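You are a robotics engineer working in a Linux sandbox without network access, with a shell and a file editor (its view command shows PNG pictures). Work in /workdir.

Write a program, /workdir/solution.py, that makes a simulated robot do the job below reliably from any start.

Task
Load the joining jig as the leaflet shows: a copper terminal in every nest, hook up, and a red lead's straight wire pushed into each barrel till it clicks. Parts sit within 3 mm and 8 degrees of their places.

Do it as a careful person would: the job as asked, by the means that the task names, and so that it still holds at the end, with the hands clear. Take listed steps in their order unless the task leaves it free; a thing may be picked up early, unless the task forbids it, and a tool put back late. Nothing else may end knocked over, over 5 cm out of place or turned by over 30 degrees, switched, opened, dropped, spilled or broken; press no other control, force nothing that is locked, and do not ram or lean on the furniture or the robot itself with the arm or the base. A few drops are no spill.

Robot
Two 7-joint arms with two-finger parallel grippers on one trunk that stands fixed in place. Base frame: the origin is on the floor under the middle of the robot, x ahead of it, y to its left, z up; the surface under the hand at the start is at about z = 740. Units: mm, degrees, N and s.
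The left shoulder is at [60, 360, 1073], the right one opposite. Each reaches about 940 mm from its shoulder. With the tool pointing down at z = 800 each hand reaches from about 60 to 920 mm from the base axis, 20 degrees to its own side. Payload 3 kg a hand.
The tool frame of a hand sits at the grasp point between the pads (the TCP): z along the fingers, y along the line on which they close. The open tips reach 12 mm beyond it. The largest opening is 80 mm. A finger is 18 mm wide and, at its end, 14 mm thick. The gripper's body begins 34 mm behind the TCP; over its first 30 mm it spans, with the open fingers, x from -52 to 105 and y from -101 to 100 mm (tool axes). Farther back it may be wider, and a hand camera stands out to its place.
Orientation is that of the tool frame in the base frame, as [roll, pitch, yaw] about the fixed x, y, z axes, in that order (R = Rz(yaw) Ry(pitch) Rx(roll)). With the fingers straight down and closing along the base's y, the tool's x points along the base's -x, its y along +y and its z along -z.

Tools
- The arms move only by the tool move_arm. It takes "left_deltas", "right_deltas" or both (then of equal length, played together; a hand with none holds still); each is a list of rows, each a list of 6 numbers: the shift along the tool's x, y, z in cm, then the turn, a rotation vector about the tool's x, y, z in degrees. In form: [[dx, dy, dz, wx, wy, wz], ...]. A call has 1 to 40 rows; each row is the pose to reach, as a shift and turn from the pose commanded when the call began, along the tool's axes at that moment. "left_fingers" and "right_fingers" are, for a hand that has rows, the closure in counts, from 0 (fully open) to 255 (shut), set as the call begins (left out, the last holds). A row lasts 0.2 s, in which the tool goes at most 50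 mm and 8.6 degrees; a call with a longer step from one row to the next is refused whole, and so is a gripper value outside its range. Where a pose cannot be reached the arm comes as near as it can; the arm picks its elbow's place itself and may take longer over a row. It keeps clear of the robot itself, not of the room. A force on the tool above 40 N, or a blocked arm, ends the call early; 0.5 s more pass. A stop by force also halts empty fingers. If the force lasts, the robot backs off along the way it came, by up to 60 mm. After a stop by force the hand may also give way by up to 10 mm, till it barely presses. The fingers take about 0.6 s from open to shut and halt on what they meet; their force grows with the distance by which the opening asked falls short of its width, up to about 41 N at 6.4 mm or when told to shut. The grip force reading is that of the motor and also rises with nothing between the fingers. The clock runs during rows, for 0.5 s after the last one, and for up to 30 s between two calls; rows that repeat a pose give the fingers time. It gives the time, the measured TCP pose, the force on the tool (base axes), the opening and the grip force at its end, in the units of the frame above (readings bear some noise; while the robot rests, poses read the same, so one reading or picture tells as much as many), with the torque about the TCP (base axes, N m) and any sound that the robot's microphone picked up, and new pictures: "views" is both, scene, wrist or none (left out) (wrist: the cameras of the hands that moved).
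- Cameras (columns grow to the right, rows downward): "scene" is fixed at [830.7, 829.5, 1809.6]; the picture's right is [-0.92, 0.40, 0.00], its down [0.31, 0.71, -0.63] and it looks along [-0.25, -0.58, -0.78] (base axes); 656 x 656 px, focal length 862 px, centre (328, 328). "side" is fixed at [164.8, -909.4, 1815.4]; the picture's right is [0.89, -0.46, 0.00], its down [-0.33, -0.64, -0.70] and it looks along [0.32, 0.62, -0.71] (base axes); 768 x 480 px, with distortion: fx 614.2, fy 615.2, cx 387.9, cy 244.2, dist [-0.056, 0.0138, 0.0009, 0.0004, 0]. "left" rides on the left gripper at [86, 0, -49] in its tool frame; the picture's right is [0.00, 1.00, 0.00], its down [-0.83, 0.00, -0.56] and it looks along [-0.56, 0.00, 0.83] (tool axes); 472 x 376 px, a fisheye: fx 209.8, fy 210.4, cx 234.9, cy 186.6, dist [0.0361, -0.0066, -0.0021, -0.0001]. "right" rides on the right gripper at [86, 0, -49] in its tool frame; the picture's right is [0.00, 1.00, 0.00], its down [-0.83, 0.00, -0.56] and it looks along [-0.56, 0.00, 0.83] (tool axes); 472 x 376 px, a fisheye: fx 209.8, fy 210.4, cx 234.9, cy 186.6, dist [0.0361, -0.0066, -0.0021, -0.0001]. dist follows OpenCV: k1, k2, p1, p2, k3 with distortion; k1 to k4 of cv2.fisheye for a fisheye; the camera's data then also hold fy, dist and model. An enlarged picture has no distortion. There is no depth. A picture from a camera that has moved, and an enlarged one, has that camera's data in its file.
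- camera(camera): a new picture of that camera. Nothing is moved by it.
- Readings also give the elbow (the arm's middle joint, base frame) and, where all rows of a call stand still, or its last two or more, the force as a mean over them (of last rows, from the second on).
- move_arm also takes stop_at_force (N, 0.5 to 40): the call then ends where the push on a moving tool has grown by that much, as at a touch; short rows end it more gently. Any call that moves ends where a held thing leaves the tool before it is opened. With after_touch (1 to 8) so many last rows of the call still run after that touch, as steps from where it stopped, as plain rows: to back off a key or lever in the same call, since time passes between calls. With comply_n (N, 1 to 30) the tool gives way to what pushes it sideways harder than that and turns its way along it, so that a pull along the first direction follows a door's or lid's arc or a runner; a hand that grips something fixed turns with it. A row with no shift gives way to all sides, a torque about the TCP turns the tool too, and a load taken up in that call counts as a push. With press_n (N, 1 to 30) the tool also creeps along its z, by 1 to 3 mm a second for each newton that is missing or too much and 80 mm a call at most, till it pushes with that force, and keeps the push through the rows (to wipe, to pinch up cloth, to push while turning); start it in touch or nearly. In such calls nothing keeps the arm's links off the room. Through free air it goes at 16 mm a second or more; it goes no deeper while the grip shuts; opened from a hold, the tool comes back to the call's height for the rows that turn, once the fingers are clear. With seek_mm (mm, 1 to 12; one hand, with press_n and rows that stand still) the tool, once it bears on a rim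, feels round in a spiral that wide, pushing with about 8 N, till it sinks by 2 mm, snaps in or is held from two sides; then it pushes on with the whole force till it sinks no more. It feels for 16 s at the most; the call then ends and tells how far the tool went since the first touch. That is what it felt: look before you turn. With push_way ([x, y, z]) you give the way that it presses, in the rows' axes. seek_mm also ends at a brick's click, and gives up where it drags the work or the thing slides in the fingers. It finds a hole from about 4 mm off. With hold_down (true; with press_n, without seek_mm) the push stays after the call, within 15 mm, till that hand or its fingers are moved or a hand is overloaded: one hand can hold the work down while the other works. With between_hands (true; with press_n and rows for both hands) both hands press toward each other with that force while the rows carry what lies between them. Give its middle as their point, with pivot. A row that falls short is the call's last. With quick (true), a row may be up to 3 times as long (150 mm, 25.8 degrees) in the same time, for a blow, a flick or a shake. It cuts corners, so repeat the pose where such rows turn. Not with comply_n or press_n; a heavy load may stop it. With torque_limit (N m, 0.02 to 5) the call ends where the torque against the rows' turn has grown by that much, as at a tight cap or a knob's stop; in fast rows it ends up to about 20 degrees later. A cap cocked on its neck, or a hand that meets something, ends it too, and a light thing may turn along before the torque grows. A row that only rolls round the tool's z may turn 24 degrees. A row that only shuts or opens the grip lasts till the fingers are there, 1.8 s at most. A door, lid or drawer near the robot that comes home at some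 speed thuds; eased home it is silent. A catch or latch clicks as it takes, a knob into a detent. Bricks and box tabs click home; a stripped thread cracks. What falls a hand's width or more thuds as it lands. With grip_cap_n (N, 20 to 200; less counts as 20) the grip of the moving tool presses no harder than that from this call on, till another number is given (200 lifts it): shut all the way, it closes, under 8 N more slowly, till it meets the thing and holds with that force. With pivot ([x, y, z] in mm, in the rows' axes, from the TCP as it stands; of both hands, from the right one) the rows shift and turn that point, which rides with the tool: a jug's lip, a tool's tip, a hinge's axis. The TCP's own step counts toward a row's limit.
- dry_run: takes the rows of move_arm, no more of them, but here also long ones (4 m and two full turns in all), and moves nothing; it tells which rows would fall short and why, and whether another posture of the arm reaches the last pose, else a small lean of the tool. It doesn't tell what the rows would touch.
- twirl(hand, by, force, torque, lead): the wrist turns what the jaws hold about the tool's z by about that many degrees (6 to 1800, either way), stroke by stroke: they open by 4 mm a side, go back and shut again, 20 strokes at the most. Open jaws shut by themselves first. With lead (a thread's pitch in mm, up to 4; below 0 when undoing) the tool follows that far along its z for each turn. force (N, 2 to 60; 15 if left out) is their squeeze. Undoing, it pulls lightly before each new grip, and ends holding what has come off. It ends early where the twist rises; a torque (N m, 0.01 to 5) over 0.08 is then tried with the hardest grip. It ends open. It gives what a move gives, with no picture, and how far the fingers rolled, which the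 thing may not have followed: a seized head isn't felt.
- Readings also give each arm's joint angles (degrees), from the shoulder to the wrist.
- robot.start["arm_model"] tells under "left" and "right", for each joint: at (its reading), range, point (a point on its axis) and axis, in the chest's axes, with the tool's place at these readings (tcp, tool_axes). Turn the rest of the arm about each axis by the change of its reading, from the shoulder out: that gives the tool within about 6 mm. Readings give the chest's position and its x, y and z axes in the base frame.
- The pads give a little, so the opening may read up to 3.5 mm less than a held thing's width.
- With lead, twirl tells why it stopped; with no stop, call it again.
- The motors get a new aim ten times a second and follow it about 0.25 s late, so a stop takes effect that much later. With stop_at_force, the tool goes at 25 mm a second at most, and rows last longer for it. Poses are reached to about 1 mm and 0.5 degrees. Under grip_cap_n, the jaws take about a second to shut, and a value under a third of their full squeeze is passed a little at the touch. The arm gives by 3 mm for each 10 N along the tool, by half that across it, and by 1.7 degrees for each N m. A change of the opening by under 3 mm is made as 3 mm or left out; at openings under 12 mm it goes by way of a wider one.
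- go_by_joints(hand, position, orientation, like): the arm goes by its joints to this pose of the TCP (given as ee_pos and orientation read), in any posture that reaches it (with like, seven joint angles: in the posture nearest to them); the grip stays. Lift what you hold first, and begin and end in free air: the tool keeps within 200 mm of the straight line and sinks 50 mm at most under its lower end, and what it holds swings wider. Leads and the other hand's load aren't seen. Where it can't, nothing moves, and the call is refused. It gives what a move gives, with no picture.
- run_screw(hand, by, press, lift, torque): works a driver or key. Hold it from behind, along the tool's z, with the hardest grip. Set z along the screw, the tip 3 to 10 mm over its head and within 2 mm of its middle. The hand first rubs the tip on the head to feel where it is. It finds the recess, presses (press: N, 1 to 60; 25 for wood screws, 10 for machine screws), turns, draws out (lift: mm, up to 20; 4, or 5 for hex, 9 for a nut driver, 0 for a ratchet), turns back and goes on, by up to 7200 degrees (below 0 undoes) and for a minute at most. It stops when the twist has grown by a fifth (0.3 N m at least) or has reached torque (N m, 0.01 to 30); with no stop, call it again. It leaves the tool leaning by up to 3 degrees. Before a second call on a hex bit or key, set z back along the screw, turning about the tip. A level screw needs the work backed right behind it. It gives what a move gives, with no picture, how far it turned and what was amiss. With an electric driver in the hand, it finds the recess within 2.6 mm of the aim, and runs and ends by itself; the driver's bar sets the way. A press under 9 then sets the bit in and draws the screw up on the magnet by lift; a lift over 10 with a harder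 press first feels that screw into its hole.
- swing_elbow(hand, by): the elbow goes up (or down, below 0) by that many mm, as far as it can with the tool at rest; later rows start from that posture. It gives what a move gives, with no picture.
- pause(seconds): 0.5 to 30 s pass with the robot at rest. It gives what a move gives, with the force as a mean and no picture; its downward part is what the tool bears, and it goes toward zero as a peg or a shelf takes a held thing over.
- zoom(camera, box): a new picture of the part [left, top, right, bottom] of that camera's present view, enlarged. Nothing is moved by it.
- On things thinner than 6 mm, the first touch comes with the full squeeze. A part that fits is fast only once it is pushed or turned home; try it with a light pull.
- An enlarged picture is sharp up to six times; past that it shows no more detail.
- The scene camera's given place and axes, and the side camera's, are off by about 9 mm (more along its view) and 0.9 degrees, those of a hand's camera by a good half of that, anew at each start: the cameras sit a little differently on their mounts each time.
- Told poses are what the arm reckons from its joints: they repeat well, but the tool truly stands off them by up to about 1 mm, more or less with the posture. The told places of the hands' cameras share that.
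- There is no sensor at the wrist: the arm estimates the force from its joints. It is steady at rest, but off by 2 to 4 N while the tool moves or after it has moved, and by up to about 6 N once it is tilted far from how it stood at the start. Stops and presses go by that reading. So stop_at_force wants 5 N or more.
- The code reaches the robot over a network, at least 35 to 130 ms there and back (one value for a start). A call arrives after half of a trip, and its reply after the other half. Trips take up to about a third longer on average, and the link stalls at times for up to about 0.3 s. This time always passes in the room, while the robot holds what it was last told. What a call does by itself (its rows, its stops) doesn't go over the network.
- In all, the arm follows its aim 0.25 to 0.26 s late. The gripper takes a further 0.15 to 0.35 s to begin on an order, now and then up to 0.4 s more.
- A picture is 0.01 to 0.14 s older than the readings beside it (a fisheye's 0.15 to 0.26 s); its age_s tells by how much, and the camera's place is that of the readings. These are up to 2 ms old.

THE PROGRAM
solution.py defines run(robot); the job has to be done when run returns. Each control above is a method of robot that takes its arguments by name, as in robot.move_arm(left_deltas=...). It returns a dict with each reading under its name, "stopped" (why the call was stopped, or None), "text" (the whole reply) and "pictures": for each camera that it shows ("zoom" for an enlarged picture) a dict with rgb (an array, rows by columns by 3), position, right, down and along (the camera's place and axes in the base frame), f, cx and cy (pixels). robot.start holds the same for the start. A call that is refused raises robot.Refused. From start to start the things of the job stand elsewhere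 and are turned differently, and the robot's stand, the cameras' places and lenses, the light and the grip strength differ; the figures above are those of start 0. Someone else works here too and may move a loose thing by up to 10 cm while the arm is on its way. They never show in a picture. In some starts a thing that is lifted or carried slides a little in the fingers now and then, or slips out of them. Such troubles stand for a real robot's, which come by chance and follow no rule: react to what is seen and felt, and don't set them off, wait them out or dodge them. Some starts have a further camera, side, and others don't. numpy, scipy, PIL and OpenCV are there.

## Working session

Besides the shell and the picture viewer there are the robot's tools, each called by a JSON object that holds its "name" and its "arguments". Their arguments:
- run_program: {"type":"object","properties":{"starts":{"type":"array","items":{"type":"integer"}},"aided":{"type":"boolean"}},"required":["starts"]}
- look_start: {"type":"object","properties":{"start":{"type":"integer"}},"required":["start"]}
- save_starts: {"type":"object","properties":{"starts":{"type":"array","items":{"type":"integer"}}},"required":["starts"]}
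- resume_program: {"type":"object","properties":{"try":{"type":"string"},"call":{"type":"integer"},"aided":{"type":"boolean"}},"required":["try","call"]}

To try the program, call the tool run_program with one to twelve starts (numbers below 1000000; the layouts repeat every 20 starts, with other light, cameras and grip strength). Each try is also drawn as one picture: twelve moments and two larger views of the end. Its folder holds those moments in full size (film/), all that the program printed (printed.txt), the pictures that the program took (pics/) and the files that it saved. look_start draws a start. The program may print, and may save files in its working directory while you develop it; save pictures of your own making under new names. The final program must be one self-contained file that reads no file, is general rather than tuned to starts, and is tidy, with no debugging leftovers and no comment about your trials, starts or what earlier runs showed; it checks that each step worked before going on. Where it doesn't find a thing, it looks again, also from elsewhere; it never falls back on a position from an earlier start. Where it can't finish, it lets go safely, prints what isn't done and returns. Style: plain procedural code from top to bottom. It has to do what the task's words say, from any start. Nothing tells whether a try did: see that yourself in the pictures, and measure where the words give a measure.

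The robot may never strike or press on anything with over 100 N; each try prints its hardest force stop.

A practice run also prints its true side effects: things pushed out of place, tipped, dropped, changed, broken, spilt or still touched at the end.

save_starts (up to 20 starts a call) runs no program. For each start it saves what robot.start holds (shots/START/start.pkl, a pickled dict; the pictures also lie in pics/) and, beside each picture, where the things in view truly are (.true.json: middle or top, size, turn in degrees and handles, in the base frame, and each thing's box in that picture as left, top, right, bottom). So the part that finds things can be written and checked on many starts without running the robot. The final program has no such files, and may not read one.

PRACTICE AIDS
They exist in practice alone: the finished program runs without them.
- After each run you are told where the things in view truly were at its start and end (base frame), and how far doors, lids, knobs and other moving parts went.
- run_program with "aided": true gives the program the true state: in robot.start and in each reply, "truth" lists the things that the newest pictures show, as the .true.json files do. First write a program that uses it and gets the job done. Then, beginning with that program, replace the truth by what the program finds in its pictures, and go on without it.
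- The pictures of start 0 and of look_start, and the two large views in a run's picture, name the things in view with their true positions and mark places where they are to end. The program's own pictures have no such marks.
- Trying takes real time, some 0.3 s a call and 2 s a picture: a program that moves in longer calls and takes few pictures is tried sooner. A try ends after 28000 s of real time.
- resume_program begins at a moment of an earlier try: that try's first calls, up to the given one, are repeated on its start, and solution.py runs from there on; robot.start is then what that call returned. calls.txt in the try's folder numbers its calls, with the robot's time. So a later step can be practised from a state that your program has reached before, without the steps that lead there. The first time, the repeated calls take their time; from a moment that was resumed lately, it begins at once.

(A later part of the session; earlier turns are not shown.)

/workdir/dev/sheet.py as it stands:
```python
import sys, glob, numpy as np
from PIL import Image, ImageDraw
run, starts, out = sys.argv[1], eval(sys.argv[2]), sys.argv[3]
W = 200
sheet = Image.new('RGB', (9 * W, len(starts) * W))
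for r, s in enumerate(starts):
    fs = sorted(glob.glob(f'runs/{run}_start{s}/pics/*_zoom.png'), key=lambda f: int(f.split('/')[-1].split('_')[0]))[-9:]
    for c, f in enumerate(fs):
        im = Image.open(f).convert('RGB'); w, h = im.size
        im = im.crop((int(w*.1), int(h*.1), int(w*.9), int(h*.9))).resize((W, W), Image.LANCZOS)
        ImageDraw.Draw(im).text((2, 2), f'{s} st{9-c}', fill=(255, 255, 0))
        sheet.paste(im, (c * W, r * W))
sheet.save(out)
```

View /workdir/v/s1.png

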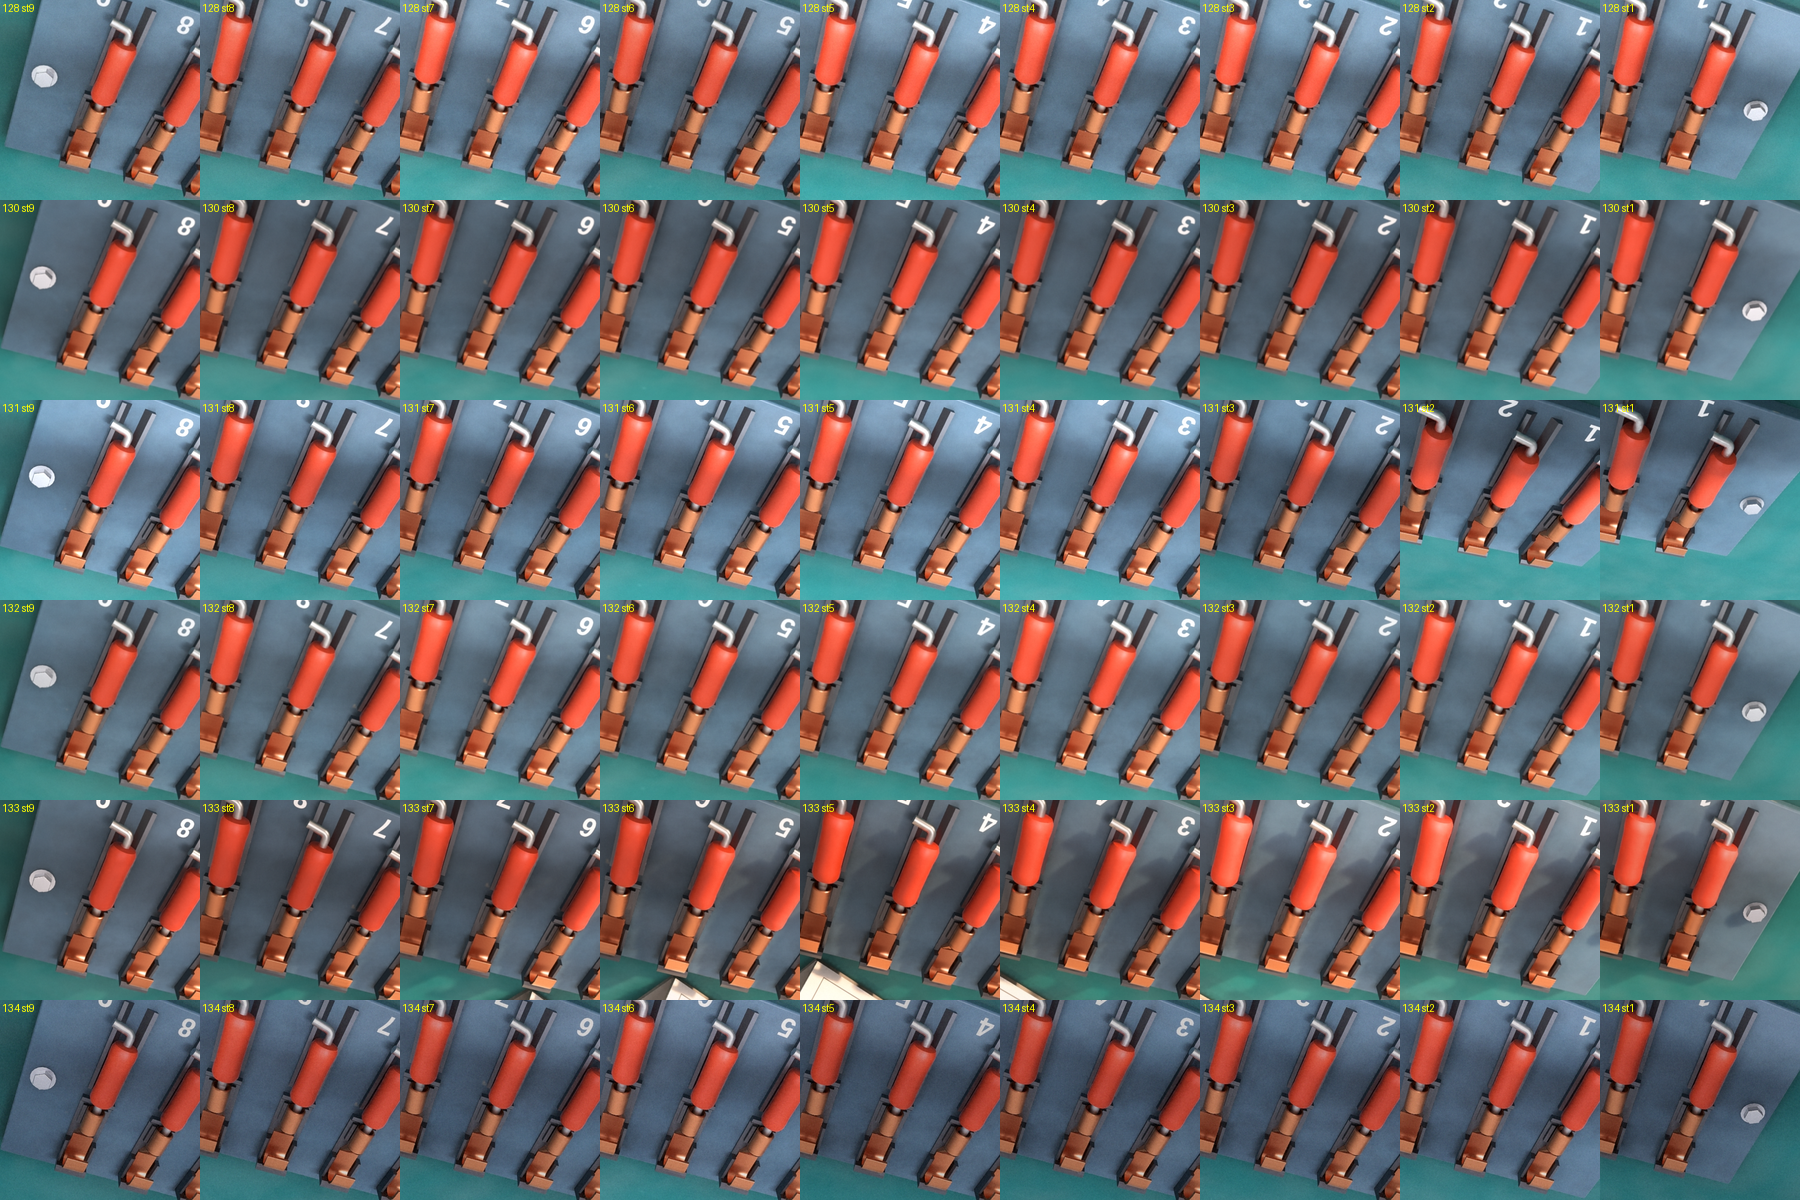

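View /workdir/v/s2.png

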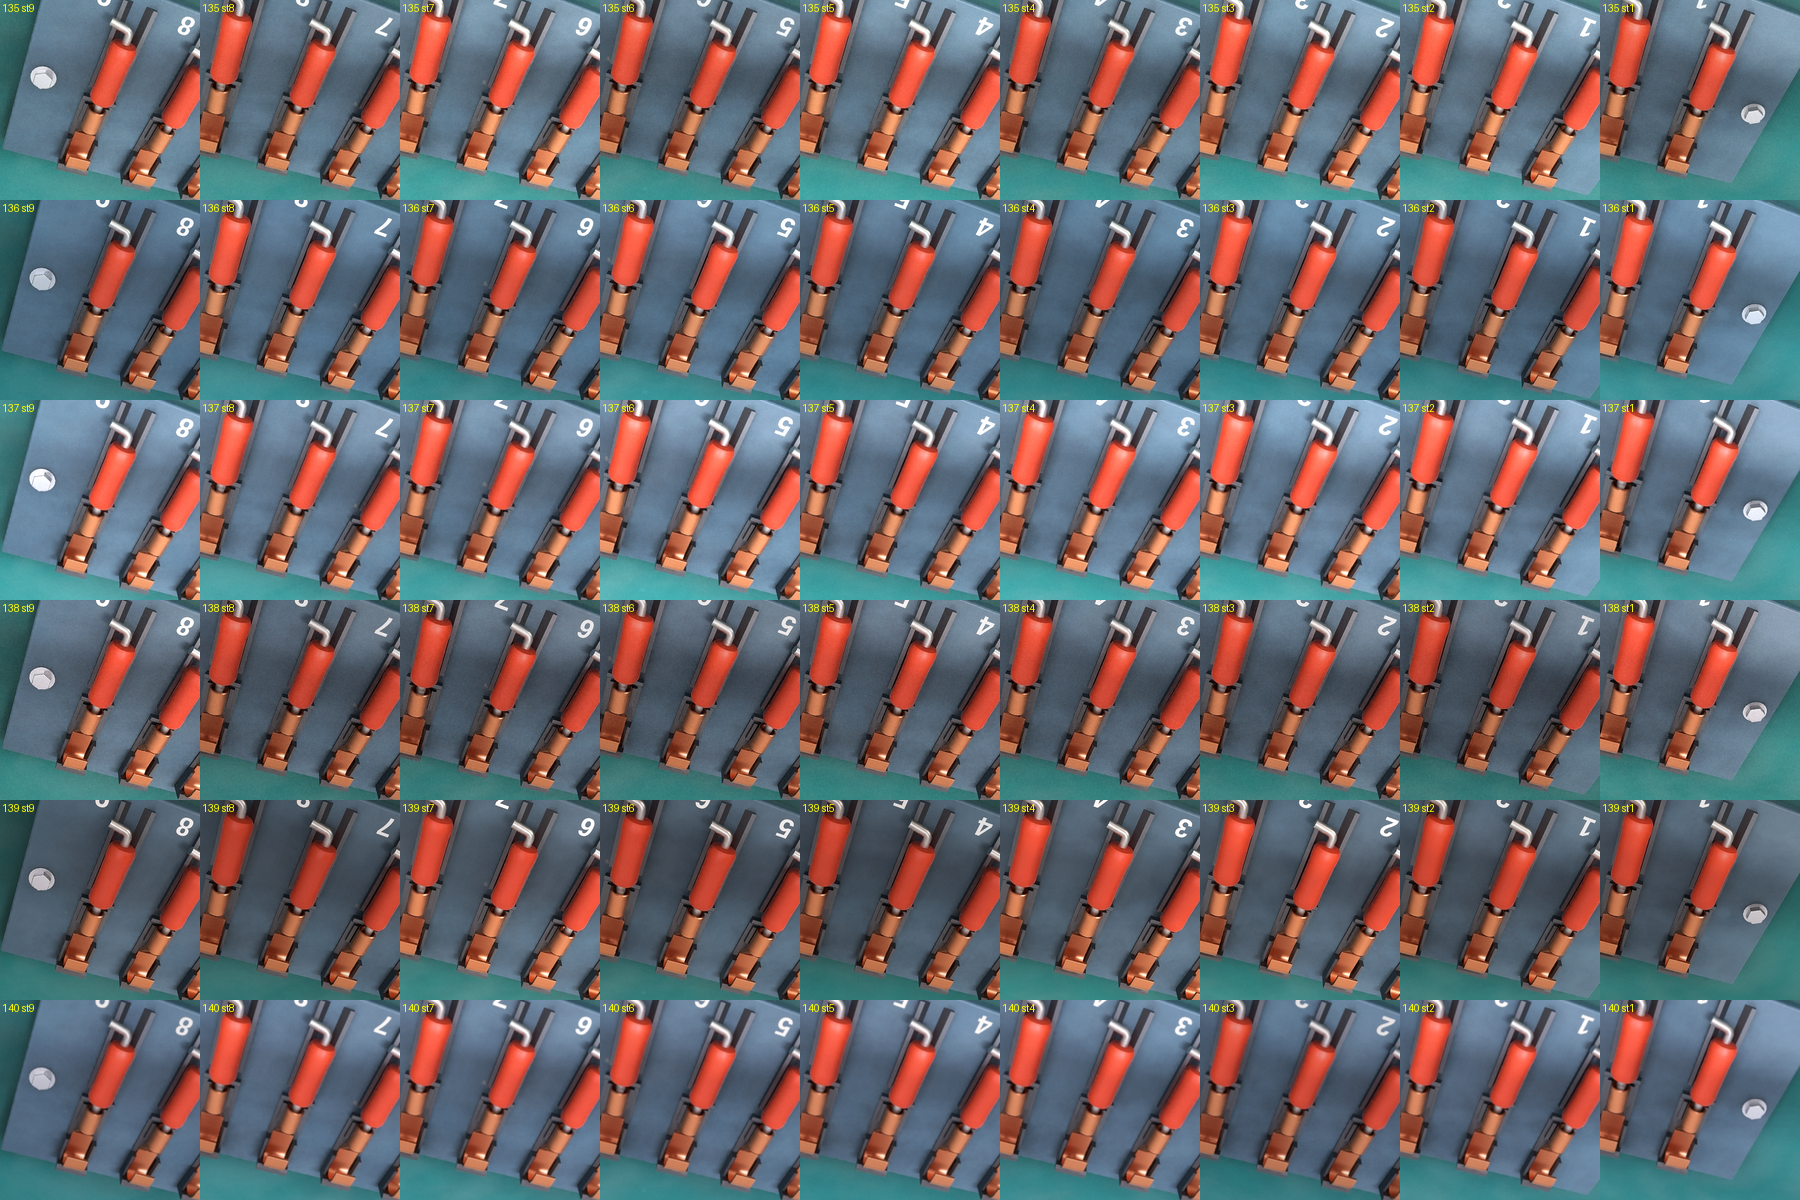

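{"name": "run_program", "arguments": {"starts": [141,142,143,144,145,146,147,149]}}

```text
start 141: the program ran to its end; ended at 530 s after 401 calls; force stops 0; side effects: none; picture: runs/029_start141/film.png
truly, at the start (base frame, mm): large copper terminal middle [553.0, 181.0, 747.0], turned -116.0 degrees; large copper terminal middle [642.0, 237.0, 747.0], turned -112.0 degrees; large copper terminal middle [651.0, 337.0, 747.0], turned -105.0 degrees; large copper terminal middle [742.0, 233.0, 747.0], turned -76.0 degrees; large copper terminal middle [742.0, 301.0, 747.0], turned -79.0 degrees; large copper terminal middle [626.0, 281.0, 747.0], turned -59.0 degrees; large copper terminal middle [831.0, 207.0, 747.0], turned -95.0 degrees; large copper terminal middle [902.0, 169.0, 747.0], turned -38.0 degrees; large copper terminal middle [788.0, 380.0, 747.0], turned -104.0 degrees; thick red lead middle [507.0, -144.0, 746.0], turned -58.0 degrees; thick red lead middle [637.0, -268.0, 746.0], turned -102.0 degrees; thick red lead middle [519.0, -298.0, 746.0], turned -59.0 degrees; thick red lead middle [841.0, -180.0, 746.0], turned -100.0 degrees; thick red lead middle [610.0, -370.0, 746.0], turned -63.0 degrees; thick red lead middle [691.0, -398.0, 746.0], turned -83.0 degrees; thick red lead middle [721.0, -277.0, 746.0], turned -51.0 degrees
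truly, at the end (base frame, mm): large copper terminal middle [704.0, -140.0, 759.0], turned -90.0 degrees; large copper terminal middle [704.0, -60.0, 759.0], turned -90.0 degrees; large copper terminal middle [704.0, 60.0, 759.0], turned -90.0 degrees; large copper terminal middle [704.0, 20.0, 759.0], turned -90.0 degrees; large copper terminal middle [704.0, 101.0, 759.0], turned -90.0 degrees; large copper terminal middle [704.0, -19.0, 759.0], turned -90.0 degrees; large copper terminal middle [704.0, -100.0, 759.0], turned -90.0 degrees; large copper terminal middle [704.0, -180.0, 759.0], turned -90.0 degrees; large copper terminal middle [704.0, 140.0, 759.0], turned -90.0 degrees; thick red lead middle [665.0, -182.0, 757.0], turned -90.0 degrees; thick red lead middle [665.0, -62.0, 757.0], turned -90.0 degrees; thick red lead middle [665.0, -102.0, 757.0], turned -90.0 degrees; thick red lead middle [665.0, -142.0, 757.0], turned -90.0 degrees; thick red lead middle [665.0, -21.0, 757.0], turned -90.0 degrees; thick red lead middle [665.0, 99.0, 757.0], turned -90.0 degrees; thick red lead middle [665.0, 19.0, 757.0], turned -90.0 degrees
Trouble: the part slipped out of the fingers.
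Every terminal is seated.
Every lead is seated.

start 142: the program ran to its end; ended at 473 s after 355 calls; force stops 0; side effects: none; picture: runs/029_start142/film.png
truly, at the start (base frame, mm): large copper terminal middle [481.0, 147.0, 747.0], turned -106.0 degrees; large copper terminal middle [529.0, 228.0, 747.0], turned -80.0 degrees; large copper terminal middle [559.0, 284.0, 747.0], turned -86.0 degrees; large copper terminal middle [632.0, 168.0, 747.0], turned -101.0 degrees; large copper terminal middle [625.0, 242.0, 747.0], turned -127.0 degrees; large copper terminal middle [619.0, 304.0, 747.0], turned -105.0 degrees; large copper terminal middle [717.0, 213.0, 747.0], turned -95.0 degrees; large copper terminal middle [703.0, 253.0, 747.0], turned -78.0 degrees; large copper terminal middle [722.0, 313.0, 747.0], turned -107.0 degrees; thick red lead middle [427.0, -209.0, 746.0], turned -124.0 degrees; thick red lead middle [488.0, -330.0, 746.0], turned -64.0 degrees; thick red lead middle [438.0, -402.0, 746.0], turned -81.0 degrees; thick red lead middle [701.0, -248.0, 746.0], turned -65.0 degrees; thick red lead middle [556.0, -390.0, 746.0], turned -83.0 degrees; thick red lead middle [622.0, -471.0, 746.0], turned -126.0 degrees; thick red lead middle [750.0, -303.0, 746.0], turned -81.0 degrees
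truly, at the end (base frame, mm): large copper terminal middle [604.0, -229.0, 759.0], turned -90.0 degrees; large copper terminal middle [604.0, -190.0, 759.0], turned -90.0 degrees; large copper terminal middle [604.0, -110.0, 759.0], turned -90.0 degrees; large copper terminal middle [604.0, -150.0, 759.0], turned -90.0 degrees; large copper terminal middle [604.0, -70.0, 759.0], turned -90.0 degrees; large copper terminal middle [604.0, -29.0, 759.0], turned -90.0 degrees; large copper terminal middle [604.0, 10.0, 759.0], turned -90.0 degrees; large copper terminal middle [604.0, 50.0, 759.0], turned -90.0 degrees; large copper terminal middle [604.0, 90.0, 759.0], turned -90.0 degrees; thick red lead middle [565.0, -231.0, 757.0], turned -90.0 degrees; thick red lead middle [565.0, -191.0, 757.0], turned -90.0 degrees; thick red lead middle [565.0, -152.0, 757.0], turned -90.0 degrees; thick red lead middle [565.0, -112.0, 757.0], turned -90.0 degrees; thick red lead middle [565.0, -72.0, 757.0], turned -90.0 degrees; thick red lead middle [565.0, 48.0, 757.0], turned -90.0 degrees; thick red lead middle [565.0, -31.0, 757.0], turned -90.0 degrees
Every terminal is seated.
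Every lead is seated.

start 143: the program ran to its end; ended at 508 s after 396 calls; force stops 0; side effects: none; picture: runs/029_start143/film.png
truly, at the start (base frame, mm): large copper terminal middle [567.0, 310.0, 747.0], turned -61.0 degrees; large copper terminal middle [583.0, 242.0, 747.0], turned -133.0 degrees; large copper terminal middle [576.0, 400.0, 747.0], turned -87.0 degrees; large copper terminal middle [679.0, 293.0, 747.0], turned -123.0 degrees; large copper terminal middle [745.0, 309.0, 747.0], turned -113.0 degrees; large copper terminal middle [662.0, 372.0, 747.0], turned -87.0 degrees; large copper terminal middle [785.0, 227.0, 747.0], turned -85.0 degrees; large copper terminal middle [739.0, 381.0, 747.0], turned -92.0 degrees; large copper terminal middle [800.0, 362.0, 747.0], turned -86.0 degrees; thick red lead middle [514.0, -167.0, 746.0], turned -98.0 degrees; thick red lead middle [616.0, -237.0, 746.0], turned -92.0 degrees; thick red lead middle [591.0, -318.0, 746.0], turned -120.0 degrees; thick red lead middle [830.0, -161.0, 746.0], turned -106.0 degrees; thick red lead middle [675.0, -287.0, 746.0], turned -79.0 degrees; thick red lead middle [682.0, -389.0, 746.0], turned -106.0 degrees; thick red lead middle [830.0, -236.0, 746.0], turned -84.0 degrees
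truly, at the end (base frame, mm): large copper terminal middle [704.0, -90.0, 759.0], turned -90.0 degrees; large copper terminal middle [704.0, -130.0, 759.0], turned -90.0 degrees; large copper terminal middle [704.0, -10.0, 759.0], turned -90.0 degrees; large copper terminal middle [704.0, -50.0, 759.0], turned -90.0 degrees; large copper terminal middle [704.0, 110.0, 759.0], turned -90.0 degrees; large copper terminal middle [704.0, 70.0, 759.0], turned -90.0 degrees; large copper terminal middle [704.0, 31.0, 759.0], turned -90.0 degrees; large copper terminal middle [704.0, 150.0, 759.0], turned -90.0 degrees; large copper terminal middle [704.0, 190.0, 759.0], turned -90.0 degrees; thick red lead middle [665.0, 188.0, 757.0], turned -90.0 degrees; thick red lead middle [665.0, -52.0, 757.0], turned -90.0 degrees; thick red lead middle [665.0, -12.0, 757.0], turned -90.0 degrees; thick red lead middle [665.0, -92.0, 757.0], turned -90.0 degrees; thick red lead middle [665.0, 29.0, 757.0], turned -90.0 degrees; thick red lead middle [665.0, 148.0, 757.0], turned -90.0 degrees; thick red lead middle [665.0, 68.0, 757.0], turned -90.0 degrees
Trouble: the part slipped out of the fingers.
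Every terminal is seated.
Every lead is seated.

start 144: the program ran to its end; ended at 466 s after 364 calls; force stops 0; side effects: none; picture: runs/029_start144/film.png
truly, at the start (base frame, mm): large copper terminal middle [733.0, -5.0, 747.0], turned -127.0 degrees; large copper terminal middle [536.0, 173.0, 747.0], turned -80.0 degrees; large copper terminal middle [494.0, 218.0, 747.0], turned -92.0 degrees; large copper terminal middle [596.0, 165.0, 747.0], turned -121.0 degrees; large copper terminal middle [758.0, 70.0, 747.0], turned -119.0 degrees; large copper terminal middle [551.0, 255.0, 747.0], turned -77.0 degrees; large copper terminal middle [733.0, 140.0, 747.0], turned -118.0 degrees; large copper terminal middle [662.0, 148.0, 747.0], turned -70.0 degrees; large copper terminal middle [684.0, 272.0, 747.0], turned -112.0 degrees; thick red lead middle [517.0, -275.0, 746.0], turned -118.0 degrees; thick red lead middle [546.0, -395.0, 746.0], turned -92.0 degrees; thick red lead middle [544.0, -443.0, 746.0], turned -92.0 degrees; thick red lead middle [639.0, -374.0, 746.0], turned -118.0 degrees; thick red lead middle [671.0, -442.0, 746.0], turned -98.0 degrees; thick red lead middle [672.0, -504.0, 746.0], turned -64.0 degrees; thick red lead middle [761.0, -339.0, 746.0], turned -76.0 degrees
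truly, at the end (base frame, mm): large copper terminal middle [654.0, 0.0, 759.0], turned -90.0 degrees; large copper terminal middle [654.0, -240.0, 759.0], turned -90.0 degrees; large copper terminal middle [654.0, -280.0, 759.0], turned -90.0 degrees; large copper terminal middle [654.0, -200.0, 759.0], turned -90.0 degrees; large copper terminal middle [654.0, -80.0, 759.0], turned -90.0 degrees; large copper terminal middle [654.0, -160.0, 759.0], turned -90.0 degrees; large copper terminal middle [654.0, -40.0, 759.0], turned -90.0 degrees; large copper terminal middle [654.0, -120.0, 759.0], turned -90.0 degrees; large copper terminal middle [654.0, 40.0, 759.0], turned -90.0 degrees; thick red lead middle [615.0, -242.0, 757.0], turned -90.0 degrees; thick red lead middle [615.0, -202.0, 757.0], turned -90.0 degrees; thick red lead middle [615.0, -122.0, 757.0], turned -90.0 degrees; thick red lead middle [615.0, -162.0, 757.0], turned -90.0 degrees; thick red lead middle [615.0, -42.0, 757.0], turned -90.0 degrees; thick red lead middle [615.0, -2.0, 757.0], turned -90.0 degrees; thick red lead middle [615.0, -82.0, 757.0], turned -90.0 degrees
Every terminal is seated.
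Every lead is seated.

start 145: the program ran to its end; ended at 489 s after 366 calls; force stops 0; side effects: none; picture: runs/029_start145/film.png
truly, at the start (base frame, mm): large copper terminal middle [499.0, 277.0, 747.0], turned -60.0 degrees; large copper terminal middle [481.0, 371.0, 747.0], turned -134.0 degrees; large copper terminal middle [438.0, 309.0, 747.0], turned -98.0 degrees; large copper terminal middle [576.0, 330.0, 747.0], turned -89.0 degrees; large copper terminal middle [705.0, 231.0, 747.0], turned -133.0 degrees; large copper terminal middle [548.0, 392.0, 747.0], turned -111.0 degrees; large copper terminal middle [640.0, 299.0, 747.0], turned -118.0 degrees; large copper terminal middle [785.0, 337.0, 747.0], turned -91.0 degrees; large copper terminal middle [577.0, 457.0, 747.0], turned -124.0 degrees; thick red lead middle [465.0, -136.0, 746.0], turned -107.0 degrees; thick red lead middle [487.0, -212.0, 746.0], turned -84.0 degrees; thick red lead middle [516.0, -294.0, 746.0], turned -114.0 degrees; thick red lead middle [721.0, -181.0, 746.0], turned -66.0 degrees; thick red lead middle [597.0, -230.0, 746.0], turned -82.0 degrees; thick red lead middle [515.0, -372.0, 746.0], turned -124.0 degrees; thick red lead middle [759.0, -238.0, 746.0], turned -85.0 degrees
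truly, at the end (base frame, mm): large copper terminal middle [604.0, -90.0, 759.0], turned -90.0 degrees; large copper terminal middle [604.0, -50.0, 759.0], turned -90.0 degrees; large copper terminal middle [604.0, -130.0, 759.0], turned -90.0 degrees; large copper terminal middle [604.0, -10.0, 759.0], turned -90.0 degrees; large copper terminal middle [604.0, 30.0, 759.0], turned -90.0 degrees; large copper terminal middle [604.0, 110.0, 759.0], turned -90.0 degrees; large copper terminal middle [604.0, 71.0, 759.0], turned -90.0 degrees; large copper terminal middle [604.0, 190.0, 759.0], turned -90.0 degrees; large copper terminal middle [604.0, 150.0, 759.0], turned -90.0 degrees; thick red lead middle [565.0, -132.0, 757.0], turned -90.0 degrees; thick red lead middle [565.0, -92.0, 757.0], turned -90.0 degrees; thick red lead middle [565.0, -52.0, 757.0], turned -90.0 degrees; thick red lead middle [565.0, 28.0, 757.0], turned -90.0 degrees; thick red lead middle [565.0, -11.0, 757.0], turned -90.0 degrees; thick red lead middle [565.0, 69.0, 757.0], turned -90.0 degrees; thick red lead middle [565.0, 148.0, 757.0], turned -90.0 degrees
Every terminal is seated.
Every lead is seated.

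start 146: the program ran to its end; ended at 479 s after 379 calls; force stops 0; side effects: none; picture: runs/029_start146/film.png
truly, at the start (base frame, mm): large copper terminal middle [543.0, 153.0, 747.0], turned -63.0 degrees; large copper terminal middle [572.0, 321.0, 747.0], turned -73.0 degrees; large copper terminal middle [561.0, 419.0, 747.0], turned -82.0 degrees; large copper terminal middle [803.0, 204.0, 747.0], turned -88.0 degrees; large copper terminal middle [693.0, 318.0, 747.0], turned -100.0 degrees; large copper terminal middle [682.0, 448.0, 747.0], turned -94.0 degrees; large copper terminal middle [778.0, 266.0, 747.0], turned -110.0 degrees; large copper terminal middle [785.0, 341.0, 747.0], turned -63.0 degrees; large copper terminal middle [749.0, 425.0, 747.0], turned -121.0 degrees; thick red lead middle [513.0, -163.0, 746.0], turned -115.0 degrees; thick red lead middle [605.0, -282.0, 746.0], turned -109.0 degrees; thick red lead middle [646.0, -374.0, 746.0], turned -97.0 degrees; thick red lead middle [656.0, -225.0, 746.0], turned -92.0 degrees; thick red lead middle [814.0, -176.0, 746.0], turned -106.0 degrees; thick red lead middle [735.0, -241.0, 746.0], turned -104.0 degrees; thick red lead middle [857.0, -230.0, 746.0], turned -74.0 degrees
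truly, at the end (base frame, mm): large copper terminal middle [704.0, -130.0, 759.0], turned -90.0 degrees; large copper terminal middle [704.0, -90.0, 759.0], turned -90.0 degrees; large copper terminal middle [704.0, -50.0, 759.0], turned -90.0 degrees; large copper terminal middle [704.0, 31.0, 759.0], turned -90.0 degrees; large copper terminal middle [704.0, -10.0, 759.0], turned -90.0 degrees; large copper terminal middle [704.0, 151.0, 759.0], turned -90.0 degrees; large copper terminal middle [704.0, 70.0, 759.0], turned -90.0 degrees; large copper terminal middle [704.0, 110.0, 759.0], turned -90.0 degrees; large copper terminal middle [704.0, 190.0, 759.0], turned -90.0 degrees; thick red lead middle [665.0, 188.0, 757.0], turned -90.0 degrees; thick red lead middle [665.0, -12.0, 757.0], turned -90.0 degrees; thick red lead middle [665.0, 108.0, 757.0], turned -90.0 degrees; thick red lead middle [665.0, -52.0, 757.0], turned -90.0 degrees; thick red lead middle [665.0, 68.0, 757.0], turned -90.0 degrees; thick red lead middle [665.0, 29.0, 757.0], turned -90.0 degrees; thick red lead middle [665.0, -92.0, 757.0], turned -90.0 degrees
Every terminal is seated.
Every lead is seated.

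start 147: the program ran to its end; ended at 513 s after 417 calls; force stops 0; side effects: none; picture: runs/029_start147/film.png
truly, at the start (base frame, mm): large copper terminal middle [438.0, 135.0, 747.0], turned -127.0 degrees; large copper terminal middle [682.0, 157.0, 747.0], turned -127.0 degrees; large copper terminal middle [434.0, 285.0, 747.0], turned -61.0 degrees; large copper terminal middle [586.0, 244.0, 747.0], turned -94.0 degrees; large copper terminal middle [560.0, 302.0, 747.0], turned -120.0 degrees; large copper terminal middle [628.0, 371.0, 747.0], turned -87.0 degrees; large copper terminal middle [649.0, 272.0, 747.0], turned -126.0 degrees; large copper terminal middle [645.0, 223.0, 747.0], turned -112.0 degrees; large copper terminal middle [829.0, 312.0, 747.0], turned -114.0 degrees; thick red lead middle [419.0, -231.0, 746.0], turned -112.0 degrees; thick red lead middle [502.0, -268.0, 746.0], turned -66.0 degrees; thick red lead middle [419.0, -386.0, 746.0], turned -79.0 degrees; thick red lead middle [713.0, -158.0, 746.0], turned -129.0 degrees; thick red lead middle [545.0, -363.0, 746.0], turned -126.0 degrees; thick red lead middle [626.0, -397.0, 746.0], turned -69.0 degrees; thick red lead middle [739.0, -226.0, 746.0], turned -75.0 degrees
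truly, at the end (base frame, mm): large copper terminal middle [604.0, -100.0, 759.0], turned -90.0 degrees; large copper terminal middle [604.0, -140.0, 759.0], turned -90.0 degrees; large copper terminal middle [604.0, -60.0, 759.0], turned -90.0 degrees; large copper terminal middle [604.0, -20.0, 759.0], turned -90.0 degrees; large copper terminal middle [604.0, 60.0, 759.0], turned -90.0 degrees; large copper terminal middle [604.0, 140.0, 759.0], turned -90.0 degrees; large copper terminal middle [604.0, 100.0, 759.0], turned -90.0 degrees; large copper terminal middle [604.0, 20.0, 759.0], turned -90.0 degrees; large copper terminal middle [604.0, -180.0, 759.0], turned -90.0 degrees; thick red lead middle [565.0, -182.0, 757.0], turned -90.0 degrees; thick red lead middle [565.0, -142.0, 757.0], turned -90.0 degrees; thick red lead middle [565.0, -102.0, 757.0], turned -90.0 degrees; thick red lead middle [565.0, -62.0, 757.0], turned -90.0 degrees; thick red lead middle [565.0, 18.0, 757.0], turned -90.0 degrees; thick red lead middle [565.0, 98.0, 757.0], turned -90.0 degrees; thick red lead middle [565.0, 59.0, 757.0], turned -90.0 degrees
Trouble: the part slipped out of the fingers.
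Trouble: the part slipped out of the fingers.
Every terminal is seated.
Every lead is seated.

start 149: the program ran to its end; ended at 517 s after 412 calls; force stops 0; side effects: none; picture: runs/029_start149/film.png
truly, at the start (base frame, mm): large copper terminal middle [445.0, 152.0, 747.0], turned -95.0 degrees; large copper terminal middle [480.0, 293.0, 747.0], turned -111.0 degrees; large copper terminal middle [523.0, 250.0, 747.0], turned -111.0 degrees; large copper terminal middle [707.0, 162.0, 747.0], turned -85.0 degrees; large copper terminal middle [594.0, 298.0, 747.0], turned -114.0 degrees; large copper terminal middle [588.0, 252.0, 747.0], turned -86.0 degrees; large copper terminal middle [730.0, 131.0, 747.0], turned -93.0 degrees; large copper terminal middle [746.0, 198.0, 747.0], turned -80.0 degrees; large copper terminal middle [785.0, 261.0, 747.0], turned -132.0 degrees; thick red lead middle [440.0, -292.0, 746.0], turned -82.0 degrees; thick red lead middle [437.0, -356.0, 746.0], turned -94.0 degrees; thick red lead middle [543.0, -308.0, 746.0], turned -81.0 degrees; thick red lead middle [690.0, -204.0, 746.0], turned -118.0 degrees; thick red lead middle [622.0, -341.0, 746.0], turned -110.0 degrees; thick red lead middle [553.0, -392.0, 746.0], turned -109.0 degrees; thick red lead middle [634.0, -273.0, 746.0], turned -47.0 degrees
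truly, at the end (base frame, mm): large copper terminal middle [604.0, -140.0, 759.0], turned -90.0 degrees; large copper terminal middle [604.0, -19.0, 759.0], turned -90.0 degrees; large copper terminal middle [604.0, -60.0, 759.0], turned -90.0 degrees; large copper terminal middle [604.0, 20.0, 759.0], turned -90.0 degrees; large copper terminal middle [604.0, 60.0, 759.0], turned -90.0 degrees; large copper terminal middle [604.0, -100.0, 759.0], turned -90.0 degrees; large copper terminal middle [604.0, -180.0, 759.0], turned -90.0 degrees; large copper terminal middle [604.0, 100.0, 759.0], turned -90.0 degrees; large copper terminal middle [604.0, 141.0, 759.0], turned -90.0 degrees; thick red lead middle [565.0, -142.0, 757.0], turned -90.0 degrees; thick red lead middle [565.0, -101.0, 757.0], turned -90.0 degrees; thick red lead middle [565.0, -61.0, 757.0], turned -90.0 degrees; thick red lead middle [565.0, -21.0, 757.0], turned -90.0 degrees; thick red lead middle [565.0, 58.0, 757.0], turned -90.0 degrees; thick red lead middle [565.0, 98.0, 757.0], turned -90.0 degrees; thick red lead middle [565.0, 18.0, 757.0], turned -90.0 degrees
Trouble: the part slipped out of the fingers.
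Trouble: the part slipped out of the fingers.
Every terminal is seated.
Every lead is seated.
```

```bash
cd /workdir && python3 dev/sheet.py 029 "[141,142,143,144,145,146,147,149]" v/s3.png; md5sum solution.py runs/029_start149/solution.py runs/028_start128/solution.py; grep -c slipped runs/028_start*/printed.txt runs/029_start*/printed.txt | grep -v ':0'; cat runs/028_start*/printed.txt runs/029_start*/printed.txt | sort | uniq -c
```

```text
b3b839d9807d13b706c17eb74f1eecd0  solution.py
b3b839d9807d13b706c17eb74f1eecd0  runs/029_start149/solution.py
b3b839d9807d13b706c17eb74f1eecd0  runs/028_start128/solution.py
runs/028_start130/printed.txt:2
runs/029_start141/printed.txt:1
runs/029_start143/printed.txt:1
runs/029_start147/printed.txt:2
runs/029_start149/printed.txt:2
     20 Every lead is seated.
     20 Every terminal is seated.
      8 Trouble: the part slipped out of the fingers.
```

View /workdir/v/s3.png

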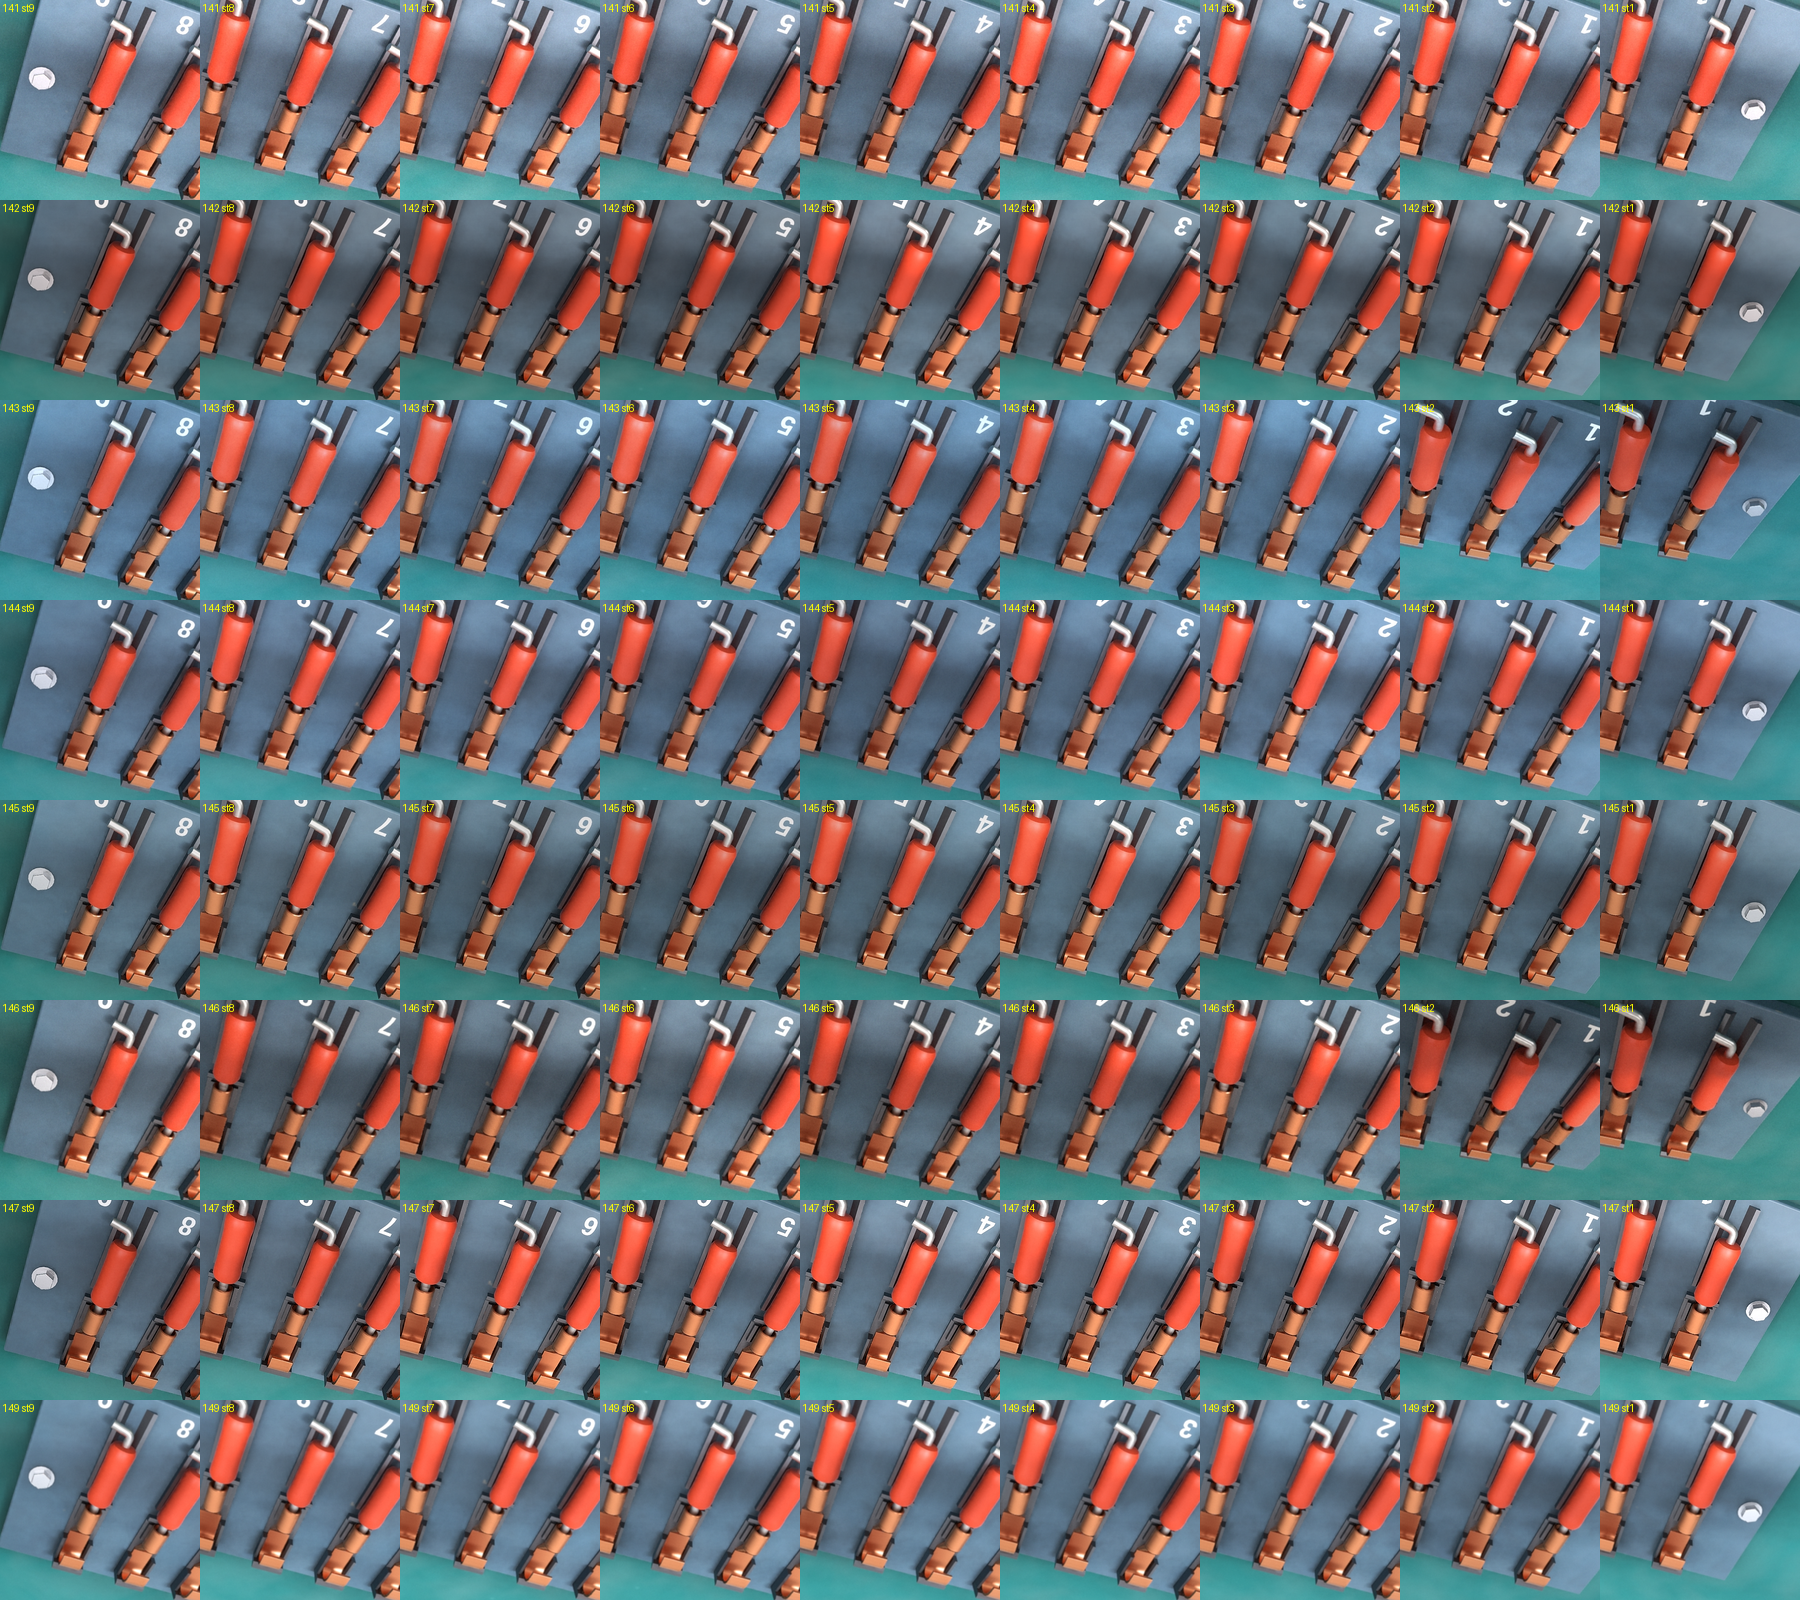

